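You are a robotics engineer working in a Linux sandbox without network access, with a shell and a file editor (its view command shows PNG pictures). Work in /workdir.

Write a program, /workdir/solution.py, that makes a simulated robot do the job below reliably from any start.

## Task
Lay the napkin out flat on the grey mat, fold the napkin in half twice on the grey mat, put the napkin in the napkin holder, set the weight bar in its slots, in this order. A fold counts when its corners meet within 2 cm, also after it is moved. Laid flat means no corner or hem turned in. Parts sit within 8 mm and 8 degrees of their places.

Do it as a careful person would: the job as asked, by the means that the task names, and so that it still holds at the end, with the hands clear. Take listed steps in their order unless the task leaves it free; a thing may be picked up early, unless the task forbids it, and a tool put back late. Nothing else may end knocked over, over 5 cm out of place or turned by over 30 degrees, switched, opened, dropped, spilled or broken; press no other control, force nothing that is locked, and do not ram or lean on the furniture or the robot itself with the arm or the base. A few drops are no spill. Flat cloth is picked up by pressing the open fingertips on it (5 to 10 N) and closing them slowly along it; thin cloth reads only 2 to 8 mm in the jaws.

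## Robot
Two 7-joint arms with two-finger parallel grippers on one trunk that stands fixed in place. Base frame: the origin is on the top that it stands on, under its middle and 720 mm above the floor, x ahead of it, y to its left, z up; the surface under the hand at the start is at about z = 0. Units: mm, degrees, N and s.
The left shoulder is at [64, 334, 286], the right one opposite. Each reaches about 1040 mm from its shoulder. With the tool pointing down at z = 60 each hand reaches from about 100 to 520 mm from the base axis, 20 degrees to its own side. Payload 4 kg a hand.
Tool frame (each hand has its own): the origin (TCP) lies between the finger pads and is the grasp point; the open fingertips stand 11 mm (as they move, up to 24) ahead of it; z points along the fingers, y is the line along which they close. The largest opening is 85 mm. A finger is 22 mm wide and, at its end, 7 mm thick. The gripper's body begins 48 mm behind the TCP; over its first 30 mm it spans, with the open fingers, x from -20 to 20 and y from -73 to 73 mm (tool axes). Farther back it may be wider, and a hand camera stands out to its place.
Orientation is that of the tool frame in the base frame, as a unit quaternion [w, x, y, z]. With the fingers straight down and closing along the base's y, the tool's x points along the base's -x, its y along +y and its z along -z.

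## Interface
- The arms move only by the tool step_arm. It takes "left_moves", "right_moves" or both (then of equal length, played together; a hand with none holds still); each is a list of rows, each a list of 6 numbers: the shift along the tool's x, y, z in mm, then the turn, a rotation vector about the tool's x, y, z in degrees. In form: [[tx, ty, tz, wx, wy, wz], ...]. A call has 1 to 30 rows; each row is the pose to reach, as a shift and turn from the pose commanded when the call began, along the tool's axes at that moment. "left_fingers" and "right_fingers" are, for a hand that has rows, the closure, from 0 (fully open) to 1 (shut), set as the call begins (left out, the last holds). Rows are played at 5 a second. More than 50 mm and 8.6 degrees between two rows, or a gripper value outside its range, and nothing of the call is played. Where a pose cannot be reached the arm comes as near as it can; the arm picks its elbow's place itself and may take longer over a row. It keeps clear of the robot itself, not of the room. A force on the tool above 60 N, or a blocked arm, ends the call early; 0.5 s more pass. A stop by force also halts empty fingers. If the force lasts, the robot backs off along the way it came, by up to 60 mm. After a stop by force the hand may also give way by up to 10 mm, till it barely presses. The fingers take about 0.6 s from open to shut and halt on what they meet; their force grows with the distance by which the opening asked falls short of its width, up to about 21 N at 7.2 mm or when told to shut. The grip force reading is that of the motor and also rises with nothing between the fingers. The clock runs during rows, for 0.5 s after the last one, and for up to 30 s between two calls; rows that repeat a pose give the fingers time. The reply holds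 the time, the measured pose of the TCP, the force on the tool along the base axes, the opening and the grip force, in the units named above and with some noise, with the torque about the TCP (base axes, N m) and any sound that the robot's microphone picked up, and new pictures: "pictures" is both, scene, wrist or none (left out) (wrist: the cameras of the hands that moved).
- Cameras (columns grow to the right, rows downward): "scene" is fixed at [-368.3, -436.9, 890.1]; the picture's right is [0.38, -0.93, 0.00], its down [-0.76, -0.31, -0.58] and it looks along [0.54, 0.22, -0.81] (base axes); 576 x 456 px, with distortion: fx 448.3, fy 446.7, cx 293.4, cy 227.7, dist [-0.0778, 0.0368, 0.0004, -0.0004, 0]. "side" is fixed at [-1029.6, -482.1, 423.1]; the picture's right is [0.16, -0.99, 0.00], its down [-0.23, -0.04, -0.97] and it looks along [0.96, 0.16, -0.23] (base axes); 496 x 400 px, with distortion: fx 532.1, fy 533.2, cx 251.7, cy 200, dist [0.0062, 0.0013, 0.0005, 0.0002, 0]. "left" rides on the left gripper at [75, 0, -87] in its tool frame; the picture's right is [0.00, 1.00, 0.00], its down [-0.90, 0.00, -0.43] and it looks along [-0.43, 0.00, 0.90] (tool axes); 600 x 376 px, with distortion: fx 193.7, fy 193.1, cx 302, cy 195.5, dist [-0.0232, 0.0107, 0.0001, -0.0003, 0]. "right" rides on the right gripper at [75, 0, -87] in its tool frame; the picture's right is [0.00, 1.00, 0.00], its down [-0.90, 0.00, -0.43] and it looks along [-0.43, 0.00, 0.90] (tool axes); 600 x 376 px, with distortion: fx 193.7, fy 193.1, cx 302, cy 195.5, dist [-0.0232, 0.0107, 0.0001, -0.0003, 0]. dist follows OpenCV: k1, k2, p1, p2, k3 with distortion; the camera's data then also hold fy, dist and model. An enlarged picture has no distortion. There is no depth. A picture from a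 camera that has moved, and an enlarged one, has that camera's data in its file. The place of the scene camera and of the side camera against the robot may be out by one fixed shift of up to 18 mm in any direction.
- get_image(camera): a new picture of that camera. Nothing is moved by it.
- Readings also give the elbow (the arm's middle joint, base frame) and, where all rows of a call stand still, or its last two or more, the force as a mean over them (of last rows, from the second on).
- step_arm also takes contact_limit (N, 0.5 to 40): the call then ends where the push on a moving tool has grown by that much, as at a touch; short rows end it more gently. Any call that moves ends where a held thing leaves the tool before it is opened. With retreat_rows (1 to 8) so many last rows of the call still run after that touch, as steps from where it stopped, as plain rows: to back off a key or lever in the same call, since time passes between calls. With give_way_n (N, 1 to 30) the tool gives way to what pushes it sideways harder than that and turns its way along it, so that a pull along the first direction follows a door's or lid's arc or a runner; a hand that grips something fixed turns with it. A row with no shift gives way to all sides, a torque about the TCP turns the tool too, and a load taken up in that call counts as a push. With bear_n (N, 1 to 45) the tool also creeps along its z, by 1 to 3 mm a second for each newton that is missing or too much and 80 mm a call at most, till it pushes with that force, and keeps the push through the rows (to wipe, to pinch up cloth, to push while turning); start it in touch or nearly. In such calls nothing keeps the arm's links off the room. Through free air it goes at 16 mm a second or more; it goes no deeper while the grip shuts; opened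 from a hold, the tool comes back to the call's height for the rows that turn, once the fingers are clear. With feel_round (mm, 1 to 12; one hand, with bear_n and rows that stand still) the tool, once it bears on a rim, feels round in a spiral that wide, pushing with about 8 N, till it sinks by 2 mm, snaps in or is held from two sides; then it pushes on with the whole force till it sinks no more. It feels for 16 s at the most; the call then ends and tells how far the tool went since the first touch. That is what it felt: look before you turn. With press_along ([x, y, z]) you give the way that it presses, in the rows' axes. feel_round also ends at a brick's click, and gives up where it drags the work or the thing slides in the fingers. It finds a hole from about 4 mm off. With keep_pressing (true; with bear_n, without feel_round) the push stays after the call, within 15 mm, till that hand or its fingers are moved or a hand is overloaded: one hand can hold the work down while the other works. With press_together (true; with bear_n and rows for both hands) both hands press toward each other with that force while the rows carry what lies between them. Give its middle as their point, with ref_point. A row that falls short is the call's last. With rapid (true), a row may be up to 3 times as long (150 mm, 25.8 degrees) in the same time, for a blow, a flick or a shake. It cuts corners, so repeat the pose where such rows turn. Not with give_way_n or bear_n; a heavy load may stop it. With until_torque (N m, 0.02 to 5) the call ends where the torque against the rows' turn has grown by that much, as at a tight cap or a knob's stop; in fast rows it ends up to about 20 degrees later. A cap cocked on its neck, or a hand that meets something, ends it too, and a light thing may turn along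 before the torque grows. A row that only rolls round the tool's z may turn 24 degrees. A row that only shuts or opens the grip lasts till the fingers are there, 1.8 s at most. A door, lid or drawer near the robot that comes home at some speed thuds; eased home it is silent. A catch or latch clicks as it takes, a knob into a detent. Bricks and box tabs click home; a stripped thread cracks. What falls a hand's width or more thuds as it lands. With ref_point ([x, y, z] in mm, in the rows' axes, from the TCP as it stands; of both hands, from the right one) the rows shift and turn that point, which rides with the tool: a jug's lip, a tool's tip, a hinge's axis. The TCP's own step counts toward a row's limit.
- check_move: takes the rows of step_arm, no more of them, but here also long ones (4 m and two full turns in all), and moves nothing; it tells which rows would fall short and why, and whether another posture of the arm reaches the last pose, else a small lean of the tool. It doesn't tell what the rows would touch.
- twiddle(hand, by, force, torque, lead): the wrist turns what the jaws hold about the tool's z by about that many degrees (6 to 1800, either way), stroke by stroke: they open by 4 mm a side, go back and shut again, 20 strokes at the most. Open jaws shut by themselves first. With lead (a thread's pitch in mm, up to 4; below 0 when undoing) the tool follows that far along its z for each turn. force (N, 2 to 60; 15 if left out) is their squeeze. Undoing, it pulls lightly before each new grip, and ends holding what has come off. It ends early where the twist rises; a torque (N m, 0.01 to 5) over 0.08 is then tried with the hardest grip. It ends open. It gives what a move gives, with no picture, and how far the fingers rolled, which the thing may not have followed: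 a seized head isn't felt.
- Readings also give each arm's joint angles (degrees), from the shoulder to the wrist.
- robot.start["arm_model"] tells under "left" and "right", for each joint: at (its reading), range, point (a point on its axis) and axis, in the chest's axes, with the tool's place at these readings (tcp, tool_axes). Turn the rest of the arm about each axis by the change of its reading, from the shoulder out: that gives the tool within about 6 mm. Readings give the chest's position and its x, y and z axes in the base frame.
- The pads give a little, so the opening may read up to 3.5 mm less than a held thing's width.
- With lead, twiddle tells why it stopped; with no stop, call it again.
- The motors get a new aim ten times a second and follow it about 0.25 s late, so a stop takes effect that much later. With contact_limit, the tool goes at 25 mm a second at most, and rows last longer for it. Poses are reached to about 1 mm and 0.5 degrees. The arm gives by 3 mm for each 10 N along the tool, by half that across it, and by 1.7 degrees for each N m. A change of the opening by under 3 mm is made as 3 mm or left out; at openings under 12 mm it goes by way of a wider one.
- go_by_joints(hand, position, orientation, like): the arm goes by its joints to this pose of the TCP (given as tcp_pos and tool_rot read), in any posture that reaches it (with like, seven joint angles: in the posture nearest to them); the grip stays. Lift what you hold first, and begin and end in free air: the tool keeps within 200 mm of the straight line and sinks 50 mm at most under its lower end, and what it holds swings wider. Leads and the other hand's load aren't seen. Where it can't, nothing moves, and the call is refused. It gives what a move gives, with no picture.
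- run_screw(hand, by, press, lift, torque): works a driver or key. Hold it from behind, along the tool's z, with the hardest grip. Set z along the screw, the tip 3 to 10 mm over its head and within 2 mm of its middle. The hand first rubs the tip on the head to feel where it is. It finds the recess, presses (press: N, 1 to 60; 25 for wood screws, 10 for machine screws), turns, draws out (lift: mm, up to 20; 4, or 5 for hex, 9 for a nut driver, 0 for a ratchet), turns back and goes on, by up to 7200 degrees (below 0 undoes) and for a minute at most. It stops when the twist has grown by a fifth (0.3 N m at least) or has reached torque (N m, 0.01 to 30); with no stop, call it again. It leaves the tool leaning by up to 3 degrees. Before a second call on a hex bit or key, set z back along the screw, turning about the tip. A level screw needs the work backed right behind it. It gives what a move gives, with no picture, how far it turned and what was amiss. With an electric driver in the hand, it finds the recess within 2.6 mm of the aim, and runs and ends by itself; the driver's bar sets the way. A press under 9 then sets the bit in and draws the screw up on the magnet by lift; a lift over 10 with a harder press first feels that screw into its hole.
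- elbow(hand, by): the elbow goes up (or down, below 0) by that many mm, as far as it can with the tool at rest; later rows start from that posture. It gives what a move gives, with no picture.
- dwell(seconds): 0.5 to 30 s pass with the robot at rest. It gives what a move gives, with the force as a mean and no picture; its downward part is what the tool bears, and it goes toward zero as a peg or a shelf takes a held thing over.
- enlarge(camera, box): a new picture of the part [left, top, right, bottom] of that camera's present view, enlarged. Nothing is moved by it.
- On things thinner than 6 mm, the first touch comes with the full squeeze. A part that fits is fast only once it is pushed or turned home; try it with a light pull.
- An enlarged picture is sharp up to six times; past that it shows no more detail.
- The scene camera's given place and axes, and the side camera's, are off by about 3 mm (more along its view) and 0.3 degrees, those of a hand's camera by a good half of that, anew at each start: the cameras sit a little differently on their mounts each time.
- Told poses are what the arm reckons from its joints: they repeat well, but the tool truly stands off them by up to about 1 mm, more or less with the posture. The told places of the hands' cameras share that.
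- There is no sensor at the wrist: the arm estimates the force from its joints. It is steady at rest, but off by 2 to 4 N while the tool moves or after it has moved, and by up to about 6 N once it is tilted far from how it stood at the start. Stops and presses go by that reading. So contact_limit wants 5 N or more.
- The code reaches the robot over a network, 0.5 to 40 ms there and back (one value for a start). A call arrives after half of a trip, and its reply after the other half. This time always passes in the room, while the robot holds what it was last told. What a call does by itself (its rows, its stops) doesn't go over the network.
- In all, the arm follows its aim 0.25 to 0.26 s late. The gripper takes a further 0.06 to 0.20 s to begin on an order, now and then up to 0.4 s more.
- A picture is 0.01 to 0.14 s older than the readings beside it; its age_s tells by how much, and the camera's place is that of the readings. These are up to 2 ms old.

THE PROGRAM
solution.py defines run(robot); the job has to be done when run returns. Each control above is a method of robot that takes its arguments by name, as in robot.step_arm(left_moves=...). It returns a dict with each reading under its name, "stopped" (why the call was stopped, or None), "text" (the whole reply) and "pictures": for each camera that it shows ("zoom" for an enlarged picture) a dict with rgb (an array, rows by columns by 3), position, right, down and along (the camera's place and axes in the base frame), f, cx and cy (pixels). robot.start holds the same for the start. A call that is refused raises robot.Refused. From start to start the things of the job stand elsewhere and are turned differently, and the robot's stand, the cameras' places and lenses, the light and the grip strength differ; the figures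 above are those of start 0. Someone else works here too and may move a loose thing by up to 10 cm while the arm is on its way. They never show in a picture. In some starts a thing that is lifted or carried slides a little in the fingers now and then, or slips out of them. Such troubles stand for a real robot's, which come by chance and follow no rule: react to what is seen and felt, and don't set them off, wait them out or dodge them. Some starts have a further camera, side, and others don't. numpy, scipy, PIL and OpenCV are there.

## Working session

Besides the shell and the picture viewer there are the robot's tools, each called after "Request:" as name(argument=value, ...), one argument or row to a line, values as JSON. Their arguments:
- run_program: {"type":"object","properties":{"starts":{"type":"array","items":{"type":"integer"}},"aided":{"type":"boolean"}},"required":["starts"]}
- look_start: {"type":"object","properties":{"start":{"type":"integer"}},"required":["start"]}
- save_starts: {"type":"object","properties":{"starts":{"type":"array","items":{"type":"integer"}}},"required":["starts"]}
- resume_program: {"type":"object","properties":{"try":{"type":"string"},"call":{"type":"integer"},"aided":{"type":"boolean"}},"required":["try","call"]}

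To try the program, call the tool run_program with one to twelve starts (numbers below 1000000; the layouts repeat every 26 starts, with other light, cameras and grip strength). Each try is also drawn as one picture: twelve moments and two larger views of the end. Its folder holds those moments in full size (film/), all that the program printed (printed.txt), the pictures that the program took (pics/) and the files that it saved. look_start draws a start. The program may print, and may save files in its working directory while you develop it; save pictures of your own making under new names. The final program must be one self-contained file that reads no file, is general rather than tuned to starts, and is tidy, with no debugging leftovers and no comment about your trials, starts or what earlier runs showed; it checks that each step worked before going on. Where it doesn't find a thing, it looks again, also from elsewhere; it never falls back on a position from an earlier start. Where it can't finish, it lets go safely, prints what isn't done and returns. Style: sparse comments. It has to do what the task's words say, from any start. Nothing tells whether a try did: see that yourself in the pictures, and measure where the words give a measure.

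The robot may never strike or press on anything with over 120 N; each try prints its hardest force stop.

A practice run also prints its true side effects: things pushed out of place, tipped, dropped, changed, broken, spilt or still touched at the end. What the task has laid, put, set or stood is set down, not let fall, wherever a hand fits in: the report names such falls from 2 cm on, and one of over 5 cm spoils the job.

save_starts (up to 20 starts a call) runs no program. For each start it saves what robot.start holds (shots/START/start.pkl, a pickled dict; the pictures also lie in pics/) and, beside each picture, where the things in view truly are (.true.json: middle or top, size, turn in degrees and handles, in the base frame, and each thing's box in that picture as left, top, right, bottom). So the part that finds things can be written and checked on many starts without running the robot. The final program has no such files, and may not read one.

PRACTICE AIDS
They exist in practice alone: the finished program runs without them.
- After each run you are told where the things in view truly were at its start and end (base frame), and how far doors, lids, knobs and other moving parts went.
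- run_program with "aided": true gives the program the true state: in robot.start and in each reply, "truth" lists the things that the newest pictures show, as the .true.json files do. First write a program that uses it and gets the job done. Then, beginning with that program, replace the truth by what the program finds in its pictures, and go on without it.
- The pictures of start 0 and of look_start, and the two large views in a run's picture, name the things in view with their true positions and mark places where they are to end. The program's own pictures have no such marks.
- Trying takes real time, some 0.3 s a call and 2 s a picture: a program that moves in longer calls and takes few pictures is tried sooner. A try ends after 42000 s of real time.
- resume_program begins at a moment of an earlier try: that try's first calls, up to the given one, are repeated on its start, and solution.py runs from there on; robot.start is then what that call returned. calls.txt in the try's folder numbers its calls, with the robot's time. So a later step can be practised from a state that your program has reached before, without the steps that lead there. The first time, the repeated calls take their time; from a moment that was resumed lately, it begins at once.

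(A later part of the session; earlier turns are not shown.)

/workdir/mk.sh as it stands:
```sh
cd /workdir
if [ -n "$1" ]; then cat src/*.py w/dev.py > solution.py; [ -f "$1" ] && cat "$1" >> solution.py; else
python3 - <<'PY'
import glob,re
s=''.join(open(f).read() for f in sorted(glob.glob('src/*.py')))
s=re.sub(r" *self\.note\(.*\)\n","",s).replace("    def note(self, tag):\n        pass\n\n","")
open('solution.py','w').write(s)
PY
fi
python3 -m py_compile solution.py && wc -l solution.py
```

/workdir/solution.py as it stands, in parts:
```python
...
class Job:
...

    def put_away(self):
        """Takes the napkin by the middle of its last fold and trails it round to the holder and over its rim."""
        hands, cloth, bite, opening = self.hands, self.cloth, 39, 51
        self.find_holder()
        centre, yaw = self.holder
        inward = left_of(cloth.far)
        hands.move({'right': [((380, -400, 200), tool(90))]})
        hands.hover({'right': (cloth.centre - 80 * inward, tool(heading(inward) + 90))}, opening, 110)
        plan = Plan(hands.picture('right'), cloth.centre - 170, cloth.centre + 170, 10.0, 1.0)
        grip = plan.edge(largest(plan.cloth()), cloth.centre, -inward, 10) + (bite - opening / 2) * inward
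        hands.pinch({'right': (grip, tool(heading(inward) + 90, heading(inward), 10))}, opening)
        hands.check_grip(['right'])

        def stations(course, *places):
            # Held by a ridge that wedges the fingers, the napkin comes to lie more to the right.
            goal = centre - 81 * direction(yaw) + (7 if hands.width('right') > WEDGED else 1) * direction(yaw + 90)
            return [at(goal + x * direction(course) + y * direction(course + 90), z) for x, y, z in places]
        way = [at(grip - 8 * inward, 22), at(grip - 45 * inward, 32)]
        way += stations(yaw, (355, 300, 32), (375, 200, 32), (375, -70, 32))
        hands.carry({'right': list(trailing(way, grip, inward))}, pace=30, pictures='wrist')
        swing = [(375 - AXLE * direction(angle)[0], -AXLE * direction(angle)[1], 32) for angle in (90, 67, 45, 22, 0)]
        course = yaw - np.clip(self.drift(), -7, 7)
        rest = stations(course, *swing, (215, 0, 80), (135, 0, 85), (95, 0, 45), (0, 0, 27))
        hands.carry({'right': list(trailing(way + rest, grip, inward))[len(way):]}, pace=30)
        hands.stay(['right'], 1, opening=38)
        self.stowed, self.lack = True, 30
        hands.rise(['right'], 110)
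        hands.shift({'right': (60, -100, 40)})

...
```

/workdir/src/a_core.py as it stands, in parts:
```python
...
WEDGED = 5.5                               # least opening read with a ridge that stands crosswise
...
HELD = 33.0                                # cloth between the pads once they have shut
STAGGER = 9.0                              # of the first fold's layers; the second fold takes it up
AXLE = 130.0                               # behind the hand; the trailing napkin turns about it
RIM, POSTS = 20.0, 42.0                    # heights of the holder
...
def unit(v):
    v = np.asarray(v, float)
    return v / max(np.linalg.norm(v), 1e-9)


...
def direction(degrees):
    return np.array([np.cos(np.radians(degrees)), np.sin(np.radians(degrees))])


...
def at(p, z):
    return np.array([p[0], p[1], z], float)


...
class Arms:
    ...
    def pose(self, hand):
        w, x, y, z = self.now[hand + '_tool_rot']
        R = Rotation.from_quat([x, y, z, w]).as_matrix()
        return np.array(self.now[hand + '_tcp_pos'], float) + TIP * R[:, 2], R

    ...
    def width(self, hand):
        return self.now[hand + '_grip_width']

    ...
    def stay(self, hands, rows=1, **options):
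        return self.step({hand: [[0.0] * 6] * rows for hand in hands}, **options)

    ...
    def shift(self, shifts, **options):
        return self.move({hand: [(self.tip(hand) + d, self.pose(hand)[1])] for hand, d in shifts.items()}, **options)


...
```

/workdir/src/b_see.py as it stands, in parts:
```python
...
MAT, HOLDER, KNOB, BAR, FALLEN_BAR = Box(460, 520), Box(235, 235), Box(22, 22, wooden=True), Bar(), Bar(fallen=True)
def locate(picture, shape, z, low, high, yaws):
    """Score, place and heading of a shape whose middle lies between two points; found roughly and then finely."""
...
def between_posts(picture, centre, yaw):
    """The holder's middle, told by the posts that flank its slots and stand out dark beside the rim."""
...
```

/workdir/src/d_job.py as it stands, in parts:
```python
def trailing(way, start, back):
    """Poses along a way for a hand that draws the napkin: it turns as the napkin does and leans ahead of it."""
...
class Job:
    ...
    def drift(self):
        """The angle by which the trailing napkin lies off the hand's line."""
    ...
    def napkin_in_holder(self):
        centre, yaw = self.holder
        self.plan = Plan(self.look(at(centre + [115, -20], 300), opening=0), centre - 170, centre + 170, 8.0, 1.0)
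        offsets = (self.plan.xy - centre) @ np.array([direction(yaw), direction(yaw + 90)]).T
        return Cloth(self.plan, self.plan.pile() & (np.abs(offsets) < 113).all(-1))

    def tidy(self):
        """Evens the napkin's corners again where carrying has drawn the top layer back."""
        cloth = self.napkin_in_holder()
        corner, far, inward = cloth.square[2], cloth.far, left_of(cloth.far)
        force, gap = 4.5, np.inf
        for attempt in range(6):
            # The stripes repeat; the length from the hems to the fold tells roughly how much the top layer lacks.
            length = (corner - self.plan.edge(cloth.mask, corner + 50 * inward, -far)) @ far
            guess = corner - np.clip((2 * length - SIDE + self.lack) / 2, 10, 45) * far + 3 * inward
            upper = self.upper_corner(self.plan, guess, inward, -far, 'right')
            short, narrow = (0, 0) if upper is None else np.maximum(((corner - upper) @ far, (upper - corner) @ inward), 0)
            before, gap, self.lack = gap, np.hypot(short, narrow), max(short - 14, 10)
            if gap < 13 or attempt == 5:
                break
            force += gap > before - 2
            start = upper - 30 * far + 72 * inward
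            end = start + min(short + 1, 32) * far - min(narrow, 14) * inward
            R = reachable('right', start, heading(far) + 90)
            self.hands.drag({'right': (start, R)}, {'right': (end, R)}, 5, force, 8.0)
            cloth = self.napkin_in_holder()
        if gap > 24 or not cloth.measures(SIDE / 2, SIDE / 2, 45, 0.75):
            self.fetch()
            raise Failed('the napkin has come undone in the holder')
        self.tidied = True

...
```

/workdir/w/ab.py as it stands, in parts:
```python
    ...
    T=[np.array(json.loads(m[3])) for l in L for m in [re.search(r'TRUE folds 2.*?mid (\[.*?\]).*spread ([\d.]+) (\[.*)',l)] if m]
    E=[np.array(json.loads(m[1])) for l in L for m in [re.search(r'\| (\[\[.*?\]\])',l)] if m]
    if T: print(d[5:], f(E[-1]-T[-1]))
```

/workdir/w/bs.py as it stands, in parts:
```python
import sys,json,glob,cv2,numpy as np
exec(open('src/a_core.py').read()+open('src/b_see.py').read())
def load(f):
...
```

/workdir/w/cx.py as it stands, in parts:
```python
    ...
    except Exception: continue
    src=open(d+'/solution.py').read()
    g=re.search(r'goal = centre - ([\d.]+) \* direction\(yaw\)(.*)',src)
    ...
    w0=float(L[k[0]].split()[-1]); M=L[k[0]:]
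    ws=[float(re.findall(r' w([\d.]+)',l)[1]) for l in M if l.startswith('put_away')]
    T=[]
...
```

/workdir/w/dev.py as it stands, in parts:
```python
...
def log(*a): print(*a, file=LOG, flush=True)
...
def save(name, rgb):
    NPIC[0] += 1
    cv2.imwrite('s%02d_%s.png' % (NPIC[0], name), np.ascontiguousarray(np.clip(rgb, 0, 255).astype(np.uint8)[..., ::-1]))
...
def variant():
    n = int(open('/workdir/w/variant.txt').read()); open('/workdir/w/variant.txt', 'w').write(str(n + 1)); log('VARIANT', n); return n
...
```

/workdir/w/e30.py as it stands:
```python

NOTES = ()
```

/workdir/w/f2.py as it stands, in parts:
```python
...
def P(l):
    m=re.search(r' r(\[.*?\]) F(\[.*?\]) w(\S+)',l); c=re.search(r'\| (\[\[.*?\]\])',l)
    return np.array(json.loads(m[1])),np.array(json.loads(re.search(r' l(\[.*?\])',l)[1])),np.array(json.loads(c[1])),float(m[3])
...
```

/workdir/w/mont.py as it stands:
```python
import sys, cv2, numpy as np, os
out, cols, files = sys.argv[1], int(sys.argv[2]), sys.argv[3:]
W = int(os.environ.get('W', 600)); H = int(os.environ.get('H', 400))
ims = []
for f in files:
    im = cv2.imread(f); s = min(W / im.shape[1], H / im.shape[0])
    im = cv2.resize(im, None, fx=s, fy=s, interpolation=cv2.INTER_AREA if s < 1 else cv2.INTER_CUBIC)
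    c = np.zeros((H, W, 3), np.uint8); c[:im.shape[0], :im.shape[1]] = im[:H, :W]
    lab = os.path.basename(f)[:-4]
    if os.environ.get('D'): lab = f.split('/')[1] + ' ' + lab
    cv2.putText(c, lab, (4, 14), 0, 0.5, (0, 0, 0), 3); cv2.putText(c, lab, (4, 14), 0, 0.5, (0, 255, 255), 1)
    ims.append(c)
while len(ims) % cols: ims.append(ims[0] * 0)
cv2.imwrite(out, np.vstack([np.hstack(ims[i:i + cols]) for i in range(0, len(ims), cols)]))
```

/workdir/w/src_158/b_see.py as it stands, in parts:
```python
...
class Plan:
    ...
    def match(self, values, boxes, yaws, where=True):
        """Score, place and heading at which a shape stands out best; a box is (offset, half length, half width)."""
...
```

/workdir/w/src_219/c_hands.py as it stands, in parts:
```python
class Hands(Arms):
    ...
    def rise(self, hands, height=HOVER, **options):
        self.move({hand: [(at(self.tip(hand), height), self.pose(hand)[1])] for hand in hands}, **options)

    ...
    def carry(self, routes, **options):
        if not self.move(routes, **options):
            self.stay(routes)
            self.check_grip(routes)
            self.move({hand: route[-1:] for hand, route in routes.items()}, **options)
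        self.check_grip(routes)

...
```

Request:
resume_program(
  try="247_start271",
  call=137,
  aided=true,
)

```text
start 271: the program ran to its end; ended at 294 s after 16 calls; force stops 0; side effects: none; picture: runs/249_start271/film.png
truly, at the start (base frame, mm): napkin middle [199.0, -152.0, 10.0], its own corners [[139.0, 38.0, 1.0], [30.0, -213.0, 1.0], [144.0, -271.0, 18.0], [402.0, -52.0, 21.0]], 54% lying open; grey mat top [182.0, -180.0, 0.0], turned -90.0 degrees; napkin holder top [100.0, -580.0, 4.0], turned -90.0 degrees; weight bar middle [298.0, -572.0, 17.0], turned -77.0 degrees
truly, at the end (base frame, mm): napkin middle [93.0, -581.0, 9.0], its own corners [[182.0, -670.0, 5.0], [175.0, -667.0, 10.0], [187.0, -668.0, 10.0], [184.0, -677.0, 5.0]], 25% lying open; grey mat top [182.0, -180.0, 0.0], turned -90.0 degrees; napkin holder top [100.0, -580.0, 4.0], turned -90.0 degrees; weight bar middle [600.0, -572.0, 17.0], turned 91.0 degrees; napkin holder middle [100.0, -580.0, 21.0], turned -90.0 degrees
-27,  4   1,  3   2, -7
   (40, 20, 20, 3, 4.5, 5) -> -10,  4   2,  3   2, -7
   (40, 20, 12, 2, 4.5, 5) ->  -7,  3   5,  2   2, -7
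```

Request:
resume_program(
  try="247_start273",
  call=136,
  aided=true,
)

```text
start 273: the program ran to its end; ended at 293 s after 14 calls; force stops 0; side effects: none; picture: runs/250_start273/film.png
truly, at the start (base frame, mm): napkin middle [233.0, -118.0, 10.0], its own corners [[52.0, -37.0, 1.0], [171.0, -284.0, 1.0], [328.0, -260.0, 4.0], [222.0, 45.0, 1.0]], 53% lying open; grey mat top [182.0, -180.0, 0.0], turned -90.0 degrees; napkin holder top [100.0, -580.0, 4.0], turned -90.0 degrees; weight bar middle [298.0, -532.0, 17.0], turned -82.0 degrees
truly, at the end (base frame, mm): napkin middle [98.0, -579.0, 9.0], its own corners [[182.0, -670.0, 5.0], [171.0, -670.0, 12.0], [189.0, -671.0, 11.0], [185.0, -676.0, 5.0]], 25% lying open; grey mat top [182.0, -180.0, 0.0], turned -90.0 degrees; napkin holder top [100.0, -580.0, 4.0], turned -90.0 degrees; weight bar middle [598.0, -571.0, 17.0], turned 91.0 degrees; napkin holder middle [100.0, -580.0, 21.0], turned -90.0 degrees
-23, -1   2, -2   3, -5
   (90, 45, 22, 5, 4.5, 5) -> -14,  0   5, -1   3, -5
   (90, 45, 15, 3, 4.5, 5) -> -11,  0   7, -1   3, -6
```

Request:
resume_program(
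  try="247_start271",
  call=137,
  aided=true,
)

```text
start 271: the program ran to its end; ended at 292 s after 15 calls; force stops 0; side effects: none; picture: runs/251_start271/film.png
truly, at the start (base frame, mm): napkin middle [199.0, -152.0, 10.0], its own corners [[139.0, 38.0, 1.0], [30.0, -213.0, 1.0], [144.0, -271.0, 18.0], [402.0, -52.0, 21.0]], 54% lying open; grey mat top [182.0, -180.0, 0.0], turned -90.0 degrees; napkin holder top [100.0, -580.0, 4.0], turned -90.0 degrees; weight bar middle [298.0, -572.0, 17.0], turned -77.0 degrees
truly, at the end (base frame, mm): napkin middle [94.0, -580.0, 9.0], its own corners [[182.0, -670.0, 5.0], [182.0, -661.0, 10.0], [184.0, -668.0, 11.0], [184.0, -677.0, 5.0]], 25% lying open; grey mat top [182.0, -180.0, 0.0], turned -90.0 degrees; napkin holder top [100.0, -580.0, 4.0], turned -90.0 degrees; weight bar middle [600.0, -572.0, 17.0], turned 91.0 degrees; napkin holder middle [100.0, -580.0, 21.0], turned -90.0 degrees
-27,  4   1,  3   2, -7
   (90, 45, 22, 5, 4.5, 5) ->  -8,  6   1,  3   2, -7
   (90, 45, 15, 3, 4.5, 5) ->   0,  9   2,  2   2, -7
```

```bash
cd /workdir && ls runs/247_start272/pics/*png | sed -n 30,42p | xargs -n1 basename | tr '\n' ' '; D=1 W=600 H=376 python3 w/mont.py w/m0.png 2 runs/247_start273/pics/151_right.png runs/247_start273/pics/163_right.png runs/247_start271/pics/152_right.png runs/247_start271/pics/164_right.png
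```

```text
108_left.png 108_right.png 119_left.png 119_right.png 124_zoom.png 126_left.png 126_right.png 147_right.png 151_left.png 151_right.png 161_zoom.png 162_right.png 163_right.png 
```

View /workdir/w/m0.png

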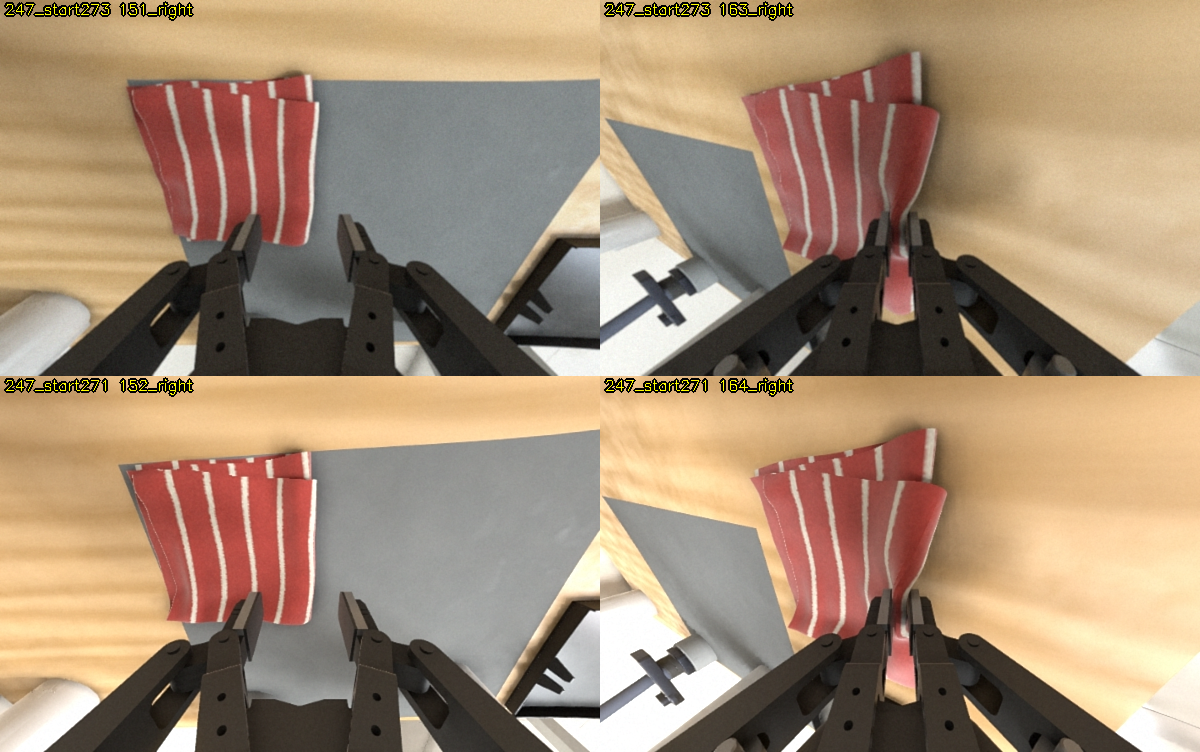

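```bash
cd /workdir && cat > w/e33.py <<'E'

import json
def load(p):
    c = json.load(open(p + '.json')); c['rgb'] = cv2.imread(p + '.png')[..., ::-1]; return c
_init = Job.__init__
def init(self, robot):
    _init(self, robot); self.parked = True; self.folds = 2
    self.mat = np.array([182., -180]); self.stripes = {'left': 43., 'right': 35.}
    d = '/workdir/runs/247_start273/pics/'
    score, centre, yaw = locate(load(d + '148_right'), HOLDER, RIM, (-20, -760), (330, -420), range(-20, 21, 2))
    picture = load(d + '149_right')
    _, centre, yaw = locate(picture, HOLDER, RIM, centre - 12, centre + 12, [yaw])
    self.holder = between_posts(picture, centre, yaw), yaw
    self.hands.shut['right'] = True
Job.__init__ = init
VARS = eval(open('/workdir/w/vars.txt').read())
def go(self):
    hands = self.hands; centre, yaw = self.holder; places, pics = VARS[variant() % len(VARS)]
    def stations(course, *places):
        goal = centre - 81 * direction(yaw) + (7 if hands.width('right') > WEDGED else 1) * direction(yaw + 90)
        return [at(goal + x * direction(course) + y * direction(course + 90), z) for x, y, z in places]
    swing = [(375 - AXLE * direction(angle)[0], -AXLE * direction(angle)[1], 32) for angle in (90, 67, 45, 22, 0)]
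    course = yaw - np.clip(self.drift(), -7, 7); log('course', course)
    tip, R = hands.pose('right')
    poses = list(trailing(stations(course, *swing, *places), tip[:2], -unit(R[:2, 1])))
    if pics:
        hands.carry({'right': poses[:4]}, pace=30)
        for p in poses[4:]:
            hands.carry({'right': [p]}, pace=30, pictures='wrist'); save('st', hands.picture('right')['rgb'][:300, 80:480])
    else: hands.carry({'right': poses}, pace=30)
    hands.stay(['right'], 1, opening=38)
    hands.rise(['right'], 110); hands.shift({'right': (60, -100, 40)})
    self.napkin_in_holder(); self.done = True
Job.next_step = go
E
echo "[([(215,0,80),(135,0,85),(95,0,45),(65,0,39.3),(35,0,33.6),(0,0,27)],1)]" > w/vars.txt; echo 0 > w/variant.txt; sh mk.sh w/e33.py
```

```text
1561 solution.py
```

Request:
resume_program(
  try="247_start273",
  call=132,
  aided=true,
)

```text
start 273: the program ran to its end; ended at 276 s after 12 calls; force stops 0; side effects: none; picture: runs/252_start273/film.png
truly, at the start (base frame, mm): napkin middle [233.0, -118.0, 10.0], its own corners [[52.0, -37.0, 1.0], [171.0, -284.0, 1.0], [328.0, -260.0, 4.0], [222.0, 45.0, 1.0]], 53% lying open; grey mat top [182.0, -180.0, 0.0], turned -90.0 degrees; napkin holder top [100.0, -580.0, 4.0], turned -90.0 degrees; weight bar middle [298.0, -532.0, 17.0], turned -82.0 degrees
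truly, at the end (base frame, mm): napkin middle [88.0, -576.0, 8.0], its own corners [[183.0, -662.0, 5.0], [156.0, -665.0, 10.0], [184.0, -663.0, 13.0], [186.0, -668.0, 5.0]], 26% lying open; grey mat top [182.0, -180.0, 0.0], turned -90.0 degrees; napkin holder top [100.0, -580.0, 4.0], turned -90.0 degrees; weight bar middle [598.0, -571.0, 17.0], turned 91.0 degrees; napkin holder middle [100.0, -580.0, 21.0], turned -90.0 degrees
```

```bash
cd /workdir && cut -c1-20,58-220 runs/252_start273/log.txt; D=1 W=400 H=300 python3 w/mont.py w/m0.png 4 runs/252_start273/s0*.png
```

```text
   LOCATE HOLDER z20
   LOCATE HOLDER z20
VARIANT 0
course -3.9089176422
go:12            t26.3 r[268,-640,32] F[1,0,-2] w7.6 | [[449,-651,1],[432,-663,7],[454,-652,7],[455,-653,1]] 0.25 49.0
go:3             t26.3 r[263,-592,31] F[0,1,-2] w2.3 | [[427,-665,1],[406,-670,7],[431,-667,7],[431,-668,1]] 0.25 50.0
go:2             t26.3 r[232,-589,80] F[0,1,-3] w2.3 | [[367,-665,1],[345,-669,7],[372,-668,7],[372,-669,1]] 0.22 99.0
go:3             t26.3 r[153,-584,86] F[0,0,-3] w2.3 | [[300,-658,1],[277,-662,6],[304,-659,6],[305,-662,1]] 0.22 105.0
go:2             t26.3 r[113,-581,44] F[0,0,-2] w2.3 | [[264,-668,1],[243,-669,24],[269,-669,9],[266,-674,1]] 0.24 63.0
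go:2             t26.3 r[83,-580,39] F[-1,0,-2] w2.3 | [[240,-664,21],[212,-667,28],[240,-665,33],[242,-669,26]] 0.24 58.0
go:2             t26.3 r[53,-577,34] F[-1,0,-1] w2.3 | [[214,-663,13],[190,-665,10],[213,-664,21],[214,-668,20]] 0.25 53.0
go:2             t26.3 r[19,-575,27] F[1,0,-2] w2.3 | [[183,-662,5],[156,-665,10],[184,-663,13],[185,-668,5]] 0.25 46.0
go:1             t27.3 r[19,-575,27] F[1,0,-1] w38.4 | [[183,-662,5],[156,-665,10],[184,-663,13],[186,-668,5]] 0.26 34.0
rise:2           t27.3 r[17,-574,109] F[0,0,-2] w38.4 | [[183,-662,5],[156,-665,10],[184,-663,13],[186,-668,5]] 0.26 33.0
go:3             t27.3 r[78,-676,150] F[-1,0,-1] w38.4 | [[183,-662,5],[156,-665,10],[184,-663,13],[186,-668,5]] 0.26 33.0
look:13          t27.3 r[234,-602,168] F[0,-2,1] w0.0 | [[183,-662,5],[156,-665,10],[184,-663,13],[186,-668,5]] 0.26 33.0
   TRAY middle [  86, 181.0, 191.0] sides [203.0, 183.0, 187.0, 195.0] area 0.266 truth [88.0, -576.0, 8.0]
   TRUE folds 2 open] d03 7 d12 28 spread 30.6 [[183,-662,5],[156,-665,10],[184,-663,13],[186,-668,5]]
```

View /workdir/w/m0.png

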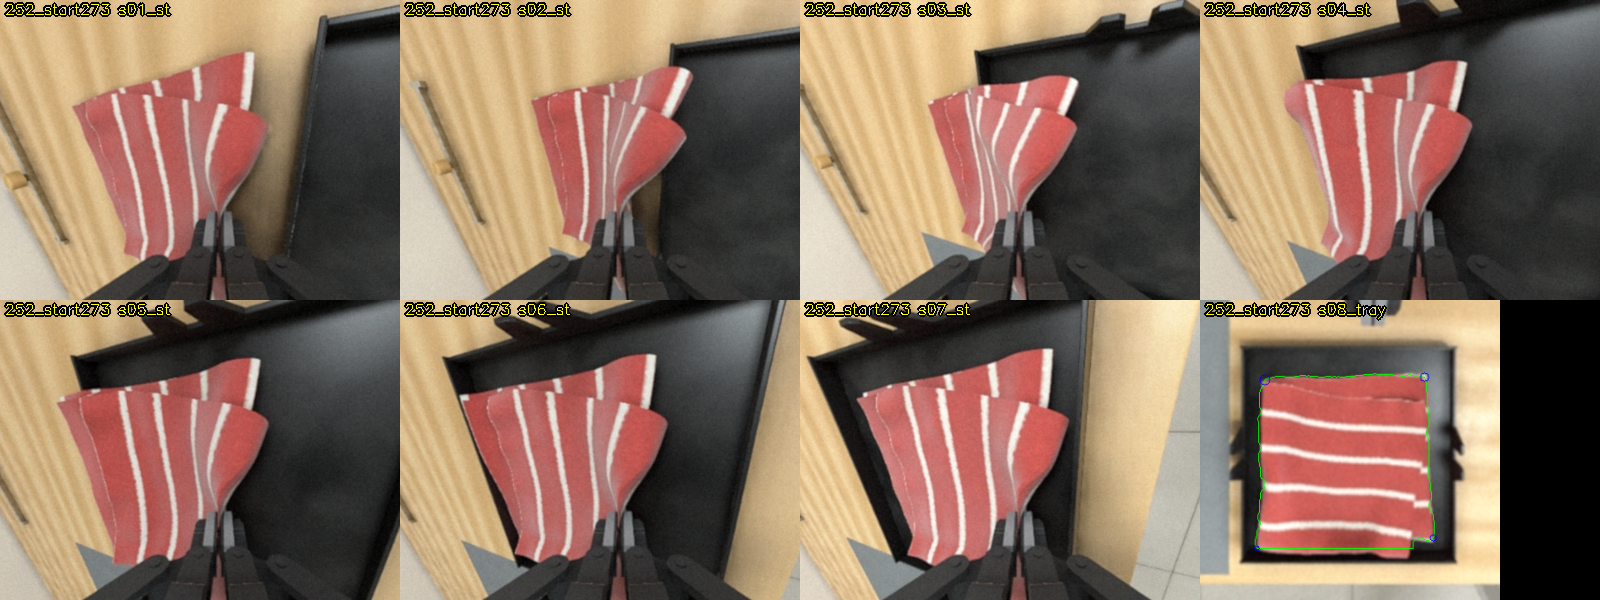

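```bash
cd /workdir && echo "[([(215,0,80),(135,0,85),(95,0,45),(0,0,27)],0)]" > w/vars.txt; echo 0 > w/variant.txt
```

```text
(no output)
```

Request:
resume_program(
  try="247_start273",
  call=132,
  aided=true,
)

```text
start 273: the program ran to its end; ended at 272 s after 5 calls; force stops 0; side effects: none; picture: runs/253_start273/film.png
truly, at the start (base frame, mm): napkin middle [233.0, -118.0, 10.0], its own corners [[52.0, -37.0, 1.0], [171.0, -284.0, 1.0], [328.0, -260.0, 4.0], [222.0, 45.0, 1.0]], 53% lying open; grey mat top [182.0, -180.0, 0.0], turned -90.0 degrees; napkin holder top [100.0, -580.0, 4.0], turned -90.0 degrees; weight bar middle [298.0, -532.0, 17.0], turned -82.0 degrees
truly, at the end (base frame, mm): napkin middle [94.0, -578.0, 10.0], its own corners [[182.0, -669.0, 5.0], [158.0, -671.0, 10.0], [183.0, -672.0, 12.0], [184.0, -675.0, 5.0]], 25% lying open; grey mat top [182.0, -180.0, 0.0], turned -90.0 degrees; napkin holder top [100.0, -580.0, 4.0], turned -90.0 degrees; weight bar middle [598.0, -571.0, 17.0], turned 91.0 degrees; napkin holder middle [100.0, -580.0, 21.0], turned -90.0 degrees
```

```bash
cd /workdir && cut -c1-20,58-220 runs/253_start273/log.txt | tail -8;  D=1 W=400 H=300 python3 w/mont.py w/m0.png 4 runs/253_start273/s0*.png; ls runs/253_start273/film
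```

```text
course -3.8700328852
go:26            t26 r[18,-573,26] F[0,0,-2] w7.6 | [[182,-669,5],[158,-671,10],[183,-672,11],[184,-675,5]] 0.25 43.0
go:1             t26 r[19,-574,26] F[2,0,-1] w38.4 | [[182,-669,5],[158,-671,10],[183,-672,12],[184,-675,5]] 0.25 35.0
rise:2           t26 r[18,-573,110] F[-2,0,-2] w38.4 | [[182,-669,5],[158,-671,10],[183,-672,12],[184,-675,5]] 0.25 35.0
go:3             t26 r[77,-673,150] F[-1,1,-1] w38.4 | [[182,-669,5],[158,-671,10],[183,-672,12],[184,-675,5]] 0.25 35.0
look:13          t27 r[235,-602,168] F[-1,-2,1] w0.0 | [[182,-669,5],[158,-671,10],[183,-672,12],[184,-675,5]] 0.25 35.0
   TRAY middle [  99, 183.0, 190.0] sides [213.0, 143.0, 186.0, 202.0] area 0.262 truth [94.0, -578.0, 10.0]
   TRUE folds 2 open0] d03 6 d12 25 spread 26.8 [[182,-669,5],[158,-671,10],[183,-672,12],[184,-675,5]]
00_253s.png
01_253s.png
02_253s.png
03_267s.png
04_267s.png
05_267s.png
06_267s.png
07_267s.png
08_267s.png
09_272s.png
10_272s.png
11_272s.png
```

View /workdir/w/m0.png

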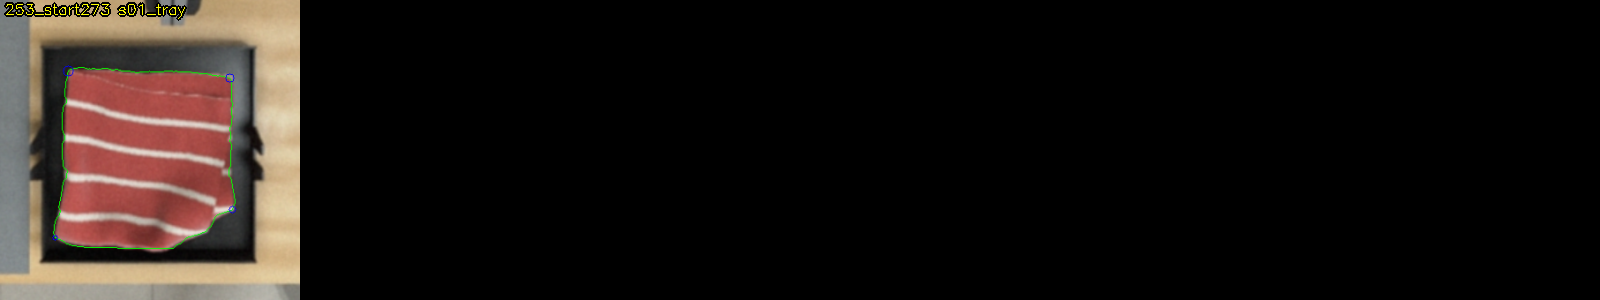

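```bash
cd /workdir && echo "[([(215,0,80),(115,0,85),(112,0,64),(112,0,42),(0,0,27)],0),([(235,0,62),(150,0,66),(95,0,45),(0,0,27)],0),([(232,0,90),(135,0,95),(95,0,45),(0,0,27)],0)]" > w/vars.txt; echo 0 > w/variant.txt
```

```text
(no output)
```

Request:
resume_program(
  try="247_start273",
  call=132,
  aided=true,
)

```text
start 273: the program ran to its end; ended at 273 s after 5 calls; force stops 0; side effects: none; picture: runs/254_start273/film.png
truly, at the start (base frame, mm): napkin middle [233.0, -118.0, 10.0], its own corners [[52.0, -37.0, 1.0], [171.0, -284.0, 1.0], [328.0, -260.0, 4.0], [222.0, 45.0, 1.0]], 53% lying open; grey mat top [182.0, -180.0, 0.0], turned -90.0 degrees; napkin holder top [100.0, -580.0, 4.0], turned -90.0 degrees; weight bar middle [298.0, -532.0, 17.0], turned -82.0 degrees
truly, at the end (base frame, mm): napkin middle [95.0, -578.0, 10.0], its own corners [[182.0, -669.0, 5.0], [160.0, -671.0, 10.0], [184.0, -671.0, 11.0], [185.0, -675.0, 5.0]], 24% lying open; grey mat top [182.0, -180.0, 0.0], turned -90.0 degrees; napkin holder top [100.0, -580.0, 4.0], turned -90.0 degrees; weight bar middle [598.0, -571.0, 17.0], turned 91.0 degrees; napkin holder middle [100.0, -580.0, 21.0], turned -90.0 degrees
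```

Request:
resume_program(
  try="247_start273",
  call=132,
  aided=true,
)

```text
start 273: the program ran to its end; ended at 273 s after 5 calls; force stops 0; side effects: none; picture: runs/255_start273/film.png
truly, at the start (base frame, mm): napkin middle [233.0, -118.0, 10.0], its own corners [[52.0, -37.0, 1.0], [171.0, -284.0, 1.0], [328.0, -260.0, 4.0], [222.0, 45.0, 1.0]], 53% lying open; grey mat top [182.0, -180.0, 0.0], turned -90.0 degrees; napkin holder top [100.0, -580.0, 4.0], turned -90.0 degrees; weight bar middle [298.0, -532.0, 17.0], turned -82.0 degrees
truly, at the end (base frame, mm): napkin middle [94.0, -577.0, 10.0], its own corners [[183.0, -667.0, 5.0], [160.0, -668.0, 11.0], [184.0, -669.0, 12.0], [185.0, -673.0, 5.0]], 24% lying open; grey mat top [182.0, -180.0, 0.0], turned -90.0 degrees; napkin holder top [100.0, -580.0, 4.0], turned -90.0 degrees; weight bar middle [598.0, -571.0, 17.0], turned 91.0 degrees; napkin holder middle [100.0, -580.0, 21.0], turned -90.0 degrees
```

Request:
resume_program(
  try="247_start273",
  call=132,
  aided=true,
)

```text
start 273: the program ran to its end; ended at 273 s after 5 calls; force stops 0; side effects: none; picture: runs/256_start273/film.png
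truly, at the start (base frame, mm): napkin middle [233.0, -118.0, 10.0], its own corners [[52.0, -37.0, 1.0], [171.0, -284.0, 1.0], [328.0, -260.0, 4.0], [222.0, 45.0, 1.0]], 53% lying open; grey mat top [182.0, -180.0, 0.0], turned -90.0 degrees; napkin holder top [100.0, -580.0, 4.0], turned -90.0 degrees; weight bar middle [298.0, -532.0, 17.0], turned -82.0 degrees
truly, at the end (base frame, mm): napkin middle [94.0, -578.0, 10.0], its own corners [[182.0, -669.0, 5.0], [159.0, -672.0, 10.0], [183.0, -672.0, 11.0], [184.0, -676.0, 5.0]], 25% lying open; grey mat top [182.0, -180.0, 0.0], turned -90.0 degrees; napkin holder top [100.0, -580.0, 4.0], turned -90.0 degrees; weight bar middle [598.0, -571.0, 17.0], turned 91.0 degrees; napkin holder middle [100.0, -580.0, 21.0], turned -90.0 degrees
```

```bash
cd /workdir && for r in 254 255 256; do grep -h "^go:[23][0-9]" runs/${r}_start273/log.txt | cut -c1-20,58-220; done;  D=1 W=300 H=300 python3 w/mont.py w/m0.png 3 runs/25[456]_start273/s0*.png
```

```text
go:27            t263 r[18,-574,26] F[1,0,-3] w7.6 | [[183,-669,5],[160,-671,10],[184,-671,11],[185,-675,5]] 0.25 43.0
go:26            t263 r[17,-573,26] F[-1,0,-2] w7.6 | [[183,-667,5],[160,-668,11],[184,-669,11],[184,-673,5]] 0.24 43.0
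go:28            t263 r[18,-574,26] F[1,1,-2] w7.6 | [[183,-669,5],[159,-671,10],[184,-672,11],[184,-676,5]] 0.24 42.0
```

View /workdir/w/m0.png

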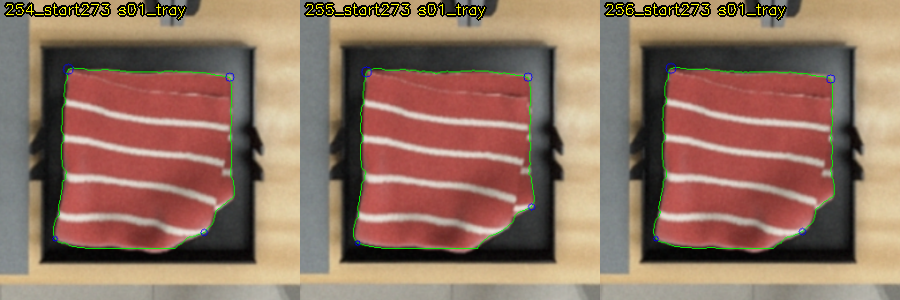

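```bash
cd /workdir && python3 - <<'E'
s=open('w/e33.py').read()
s=s.replace("    tip, R = hands.pose('right')\n","    exec(open('/workdir/w/pre.txt').read())\n    tip, R = hands.pose('right')\n")
open('w/e33.py','w').write(s)
E
cat > w/pre.txt <<'E'
for i in range(3): hands.stay(['right'], 2)
for i in range(2): hands.stay(['right'], 2, opening=0)
for i in range(2): hands.shift({'right': (0, 0, 12)}); hands.shift({'right': (0, 0, -12)})
E
echo "[([(215,0,80),(135,0,85),(95,0,45),(0,0,27)],0)]" > w/vars.txt; echo 0 > w/variant.txt; sh mk.sh w/e33.py
```

```text
1562 solution.py
```

Request:
resume_program(
  try="247_start273",
  call=132,
  aided=true,
)

```text
start 273: the program ran to its end; ended at 280 s after 14 calls; force stops 0; side effects: none; picture: runs/257_start273/film.png
truly, at the start (base frame, mm): napkin middle [233.0, -118.0, 10.0], its own corners [[52.0, -37.0, 1.0], [171.0, -284.0, 1.0], [328.0, -260.0, 4.0], [222.0, 45.0, 1.0]], 53% lying open; grey mat top [182.0, -180.0, 0.0], turned -90.0 degrees; napkin holder top [100.0, -580.0, 4.0], turned -90.0 degrees; weight bar middle [298.0, -532.0, 17.0], turned -82.0 degrees
truly, at the end (base frame, mm): napkin middle [89.0, -576.0, 9.0], its own corners [[185.0, -661.0, 5.0], [157.0, -667.0, 10.0], [185.0, -663.0, 12.0], [187.0, -668.0, 5.0]], 25% lying open; grey mat top [182.0, -180.0, 0.0], turned -90.0 degrees; napkin holder top [100.0, -580.0, 4.0], turned -90.0 degrees; weight bar middle [598.0, -571.0, 17.0], turned 91.0 degrees; napkin holder middle [100.0, -580.0, 21.0], turned -90.0 degrees
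```

```bash
cd /workdir && cut -c1-24,58-220 runs/257_start273/log.txt | tail -n +4 | head -12
```

```text
course -3.87003288529532
<module>:2       t259.7 3 r[395,-643,24] F[0,1,-1] w10.5 | [[466,-467,1],[470,-486,7],[469,-462,7],[470,-463,1]] 0.26 40.0
<module>:2       t260.6 3 r[395,-643,24] F[0,1,-1] w10.5 | [[466,-467,1],[470,-486,7],[469,-462,7],[470,-463,1]] 0.26 40.0
<module>:2       t261.5 3 r[395,-643,24] F[0,1,-1] w10.5 | [[466,-467,1],[470,-486,7],[469,-462,7],[470,-463,1]] 0.26 40.0
<module>:2       t262.4 3 r[395,-643,24] F[0,1,-1] w10.5 | [[466,-467,1],[470,-486,7],[469,-462,7],[470,-463,1]] 0.26 40.0
<module>:2       t263.4 3 r[396,-643,24] F[0,1,-1] w10.5 | [[466,-467,1],[470,-486,7],[469,-462,7],[470,-463,1]] 0.26 40.0
<module>:1       t264.1 3 r[396,-642,36] F[-1,1,-2] w10.5 | [[466,-470,1],[470,-489,7],[469,-465,7],[471,-466,1]] 0.26 52.0
<module>:1       t264.8 3 r[396,-643,24] F[0,1,-3] w10.5 | [[466,-470,1],[470,-488,8],[469,-465,7],[470,-465,1]] 0.26 40.0
<module>:1       t265.5 3 r[396,-643,36] F[1,0,-1] w10.5 | [[466,-471,1],[471,-490,8],[469,-466,7],[470,-466,1]] 0.26 52.0
<module>:1       t266.2 3 r[396,-643,24] F[-1,1,-1] w10.5 | [[466,-471,1],[471,-490,8],[469,-466,7],[470,-466,1]] 0.26 40.0
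go:26            t271.9 3 r[18,-575,28] F[0,-1,-1] w2.3 | [[185,-661,5],[156,-666,10],[185,-663,12],[187,-667,5]] 0.25 46.0
go:1             t273.0 3 r[18,-575,28] F[0,-1,-1] w38.4 | [[185,-661,5],[157,-667,10],[185,-663,12],[187,-668,5]] 0.25 33.0
```

```bash
cd /workdir && cat > w/wg.py <<'E'
import sys,re,glob,json,numpy as np
rows=[]
for d in sorted(glob.glob('runs/*_start*')):
    if int(d[5:].split('_')[0])<int(sys.argv[1]): continue
    try: L=open(d+'/log.txt').read().split('\n')
    except Exception: continue
    src=open(d+'/solution.py').read(); b=re.search(r'self.hands, self.cloth, (\d+), (\d+)',src)
    k=[i for i,l in enumerate(L) if l.startswith('put_away')]
    if not k or not b: continue
    M=L[k[0]:]
    try:
        e=[l for l in M if 'EDGE' in l][0]; a=np.radians(float(re.search(r'\] (-?\d+) \[',e)[1])); inw=-np.array([np.cos(a),np.sin(a)])
        j=[i for i,l in enumerate(M) if l.startswith('pinch')][0]
        tip=np.array(json.loads(re.search(r' r(\[.*?\])',M[j-1])[1])); c=np.array(json.loads(re.search(r'\| (\[\[.*?\]\])',M[j-1])[1]))
        F=json.loads(re.findall(r'F(\[.*?\])',M[j-1])[1])[2]
    except Exception: continue
    ws=[float(re.findall(r' w([\d.]+)',l)[1]) for l in M[j:] if re.match('pinch|settle|put_away',l)]; ws=[w for w in ws if w<20]
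    D=(c[:,:2]-tip[:2])@inw; X=(c[:,:2]-tip[:2])@np.array([inw[1],-inw[0]])
    rows.append((int(b[1]),D[1],'%-8s b%s d1 %.0f d0 %.0f d2 %.0f d3 %.0f x %.0f z%d F%d'%(d[5:].replace('_start','.'),b[1],D[1],D[0],D[2],D[3],X[0],tip[2],F),ws[:6]))
for r in sorted(rows): print(r[2],' '.join('%.1f'%w for w in r[3]))
E
python3 w/wg.py 200
```

```text
209.174  b39 d1 161 d0 169 d2 175 d3 170 x 87 z2 F7 8.8 9.2 2.4 2.4 2.4
224.227  b39 d1 162 d0 168 d2 168 d3 170 x 87 z2 F8 10.8 10.8 10.4 2.8 2.8 2.8
224.210  b39 d1 163 d0 165 d2 163 d3 171 x 82 z1 F10 10.4 10.7 10.7 10.4 10.4 2.3
216.184  b39 d1 163 d0 170 d2 171 d3 171 x 95 z2 F6 2.3 2.3 2.3 2.3
224.222  b39 d1 163 d0 174 d2 178 d3 170 x 78 z1 F8 6.0 3.9 2.9 2.9
240.243  b39 d1 163 d0 168 d2 169 d3 172 x 86 z1 F9 10.0 2.7 2.7 2.7
209.180  b39 d1 163 d0 168 d2 166 d3 170 x 85 z2 F6 10.9 10.9 10.4 10.0 10.0 2.4
216.192  b39 d1 164 d0 161 d2 171 d3 165 x 86 z2 F8 11.2 11.2 10.8 10.8 8.0 2.4
209.179  b39 d1 164 d0 170 d2 170 d3 172 x 76 z2 F6 2.4 2.4 2.4
224.223  b39 d1 164 d0 161 d2 171 d3 163 x 77 z2 F7 2.3 2.3 2.3
209.176  b39 d1 164 d0 171 d2 163 d3 178 x 85 z2 F8 2.3 2.3 2.3
209.173  b39 d1 165 d0 171 d2 175 d3 174 x 87 z2 F6 9.1 3.5 2.4 2.4
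216.185  b39 d1 165 d0 167 d2 173 d3 167 x 79 z2 F9 10.8 10.3 9.6 9.6 9.1 2.4
240.241  b39 d1 165 d0 169 d2 168 d3 170 x 83 z1 F7 11.5 11.5 11.3 11.3 10.8 2.4
224.218  b39 d1 165 d0 167 d2 176 d3 171 x 77 z2 F8 3.0 2.2 2.2
216.188  b39 d1 165 d0 163 d2 174 d3 164 x 78 z2 F6 9.2 3.2 2.7 2.7 2.7
216.187  b39 d1 165 d0 166 d2 172 d3 167 x 80 z2 F8 10.1 10.1 9.7 9.4 8.6 2.5
224.225  b39 d1 165 d0 169 d2 164 d3 171 x 78 z2 F8 9.9 9.9 9.7 9.7 9.2 2.3
216.186  b39 d1 165 d0 169 d2 173 d3 172 x 83 z2 F9 2.8 2.8 2.8 2.8
220.210  b39 d1 166 d0 177 d2 175 d3 165 x 89 z2 F6 8.7 6.4 2.3 2.3 2.3
240.250  b39 d1 166 d0 155 d2 174 d3 145 x 87 z1 F8 2.9 2.4 2.4
216.189  b39 d1 166 d0 171 d2 179 d3 171 x 83 z2 F6 10.5 9.6 2.5 2.5 2.5 2.5
240.246  b39 d1 166 d0 168 d2 171 d3 171 x 91 z1 F6 2.3 2.3 2.3
229.233  b39 d1 166 d0 170 d2 173 d3 173 x 87 z2 F7 3.2 3.2 3.2
216.182  b39 d1 167 d0 172 d2 166 d3 174 x 84 z2 F6 2.3 2.3 2.3 2.3
224.226  b39 d1 167 d0 171 d2 171 d3 175 x 86 z1 F9 2.5 2.5 2.5
224.217  b39 d1 167 d0 169 d2 176 d3 173 x 82 z2 F7 10.9 10.9 10.2 10.2 9.9 2.6
209.175  b39 d1 167 d0 165 d2 170 d3 168 x 87 z2 F7 11.6 9.6 2.6 2.3 2.3
216.190  b39 d1 167 d0 170 d2 174 d3 174 x 83 z1 F6 11.2 11.2 10.9 10.4 2.4 2.4
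240.244  b39 d1 167 d0 167 d2 172 d3 168 x 89 z2 F5 9.2 3.1 2.5 2.5
240.245  b39 d1 167 d0 164 d2 170 d3 168 x 83 z2 F8 11.5 12.1 11.5 11.5 11.5 2.3
209.177  b39 d1 167 d0 174 d2 173 d3 178 x 90 z2 F8 1.9 1.9 1.9
216.183  b39 d1 168 d0 167 d2 173 d3 169 x 86 z1 F10 9.9 9.9 9.6 9.3 9.3 2.4
240.247  b39 d1 168 d0 172 d2 171 d3 173 x 84 z2 F6 2.3 2.3 2.3
224.220  b39 d1 168 d0 172 d2 170 d3 176 x 90 z2 F8 2.5 2.5 2.5
216.177  b39 d1 168 d0 175 d2 170 d3 176 x 81 z2 F8 2.4 2.4 2.4 2.4
216.191  b39 d1 168 d0 170 d2 170 d3 173 x 85 z2 F7 11.1 3.6 2.7 2.7 2.7
209.172  b39 d1 168 d0 166 d2 167 d3 168 x 87 z2 F5 10.4 10.1 9.4 9.4 8.6 2.5
209.170  b39 d1 169 d0 161 d2 169 d3 165 x 89 z1 F8 2.3 2.3 2.3
240.248  b39 d1 169 d0 165 d2 176 d3 168 x 86 z1 F8 3.3 2.9 2.9
209.178  b39 d1 169 d0 170 d2 168 d3 176 x 92 z2 F7 2.4 2.4 2.4
240.242  b39 d1 169 d0 170 d2 173 d3 173 x 86 z2 F6 10.3 9.9 2.3 2.3 2.3
240.249  b39 d1 170 d0 166 d2 175 d3 167 x 84 z1 F8 10.7 10.5 10.5 10.1 10.1 2.3
209.171  b39 d1 170 d0 166 d2 173 d3 166 x 85 z2 F7 10.0 10.0 9.7 9.2 2.4 2.4
209.181  b39 d1 170 d0 173 d2 172 d3 178 x 84 z2 F6 2.4 2.4 2.4
224.224  b39 d1 170 d0 169 d2 175 d3 171 x 83 z1 F9 11.2 11.2 10.3 10.3 7.9 2.4
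240.251  b39 d1 170 d0 167 d2 176 d3 169 x 81 z1 F7 2.8 2.8 2.8
224.219  b39 d1 171 d0 168 d2 179 d3 171 x 80 z2 F9 2.7 2.7 2.7
224.221  b39 d1 174 d0 162 d2 179 d3 165 x 79 z1 F7 3.0 2.3 2.3
240.240  b39 d1 175 d0 161 d2 180 d3 164 x 83 z2 F5 2.3 2.3 2.3
```

```bash
cd /workdir && python3 - <<'E'
p='src/d_job.py'
s=open(p).read()
s=s.replace("""            start = upper - 30 * far + 72 * inward
            end = start + min(short + 1, 32) * far - min(narrow, 14) * inward
""","""            start = upper - 75 * far + 48 * inward
            end = start + min(short + 2, 32) * (far - 0.25 * inward) - min(narrow, 14) * inward
""")
open(p,'w').write(s)
p='src/a_core.py'
s=open(p).read()
s=s.replace("STAGGER = 9.0  ","STAGGER = 11.0 ")
open(p,'w').write(s)
E
sh mk.sh w/e30.py
```

```text
1529 solution.py
```

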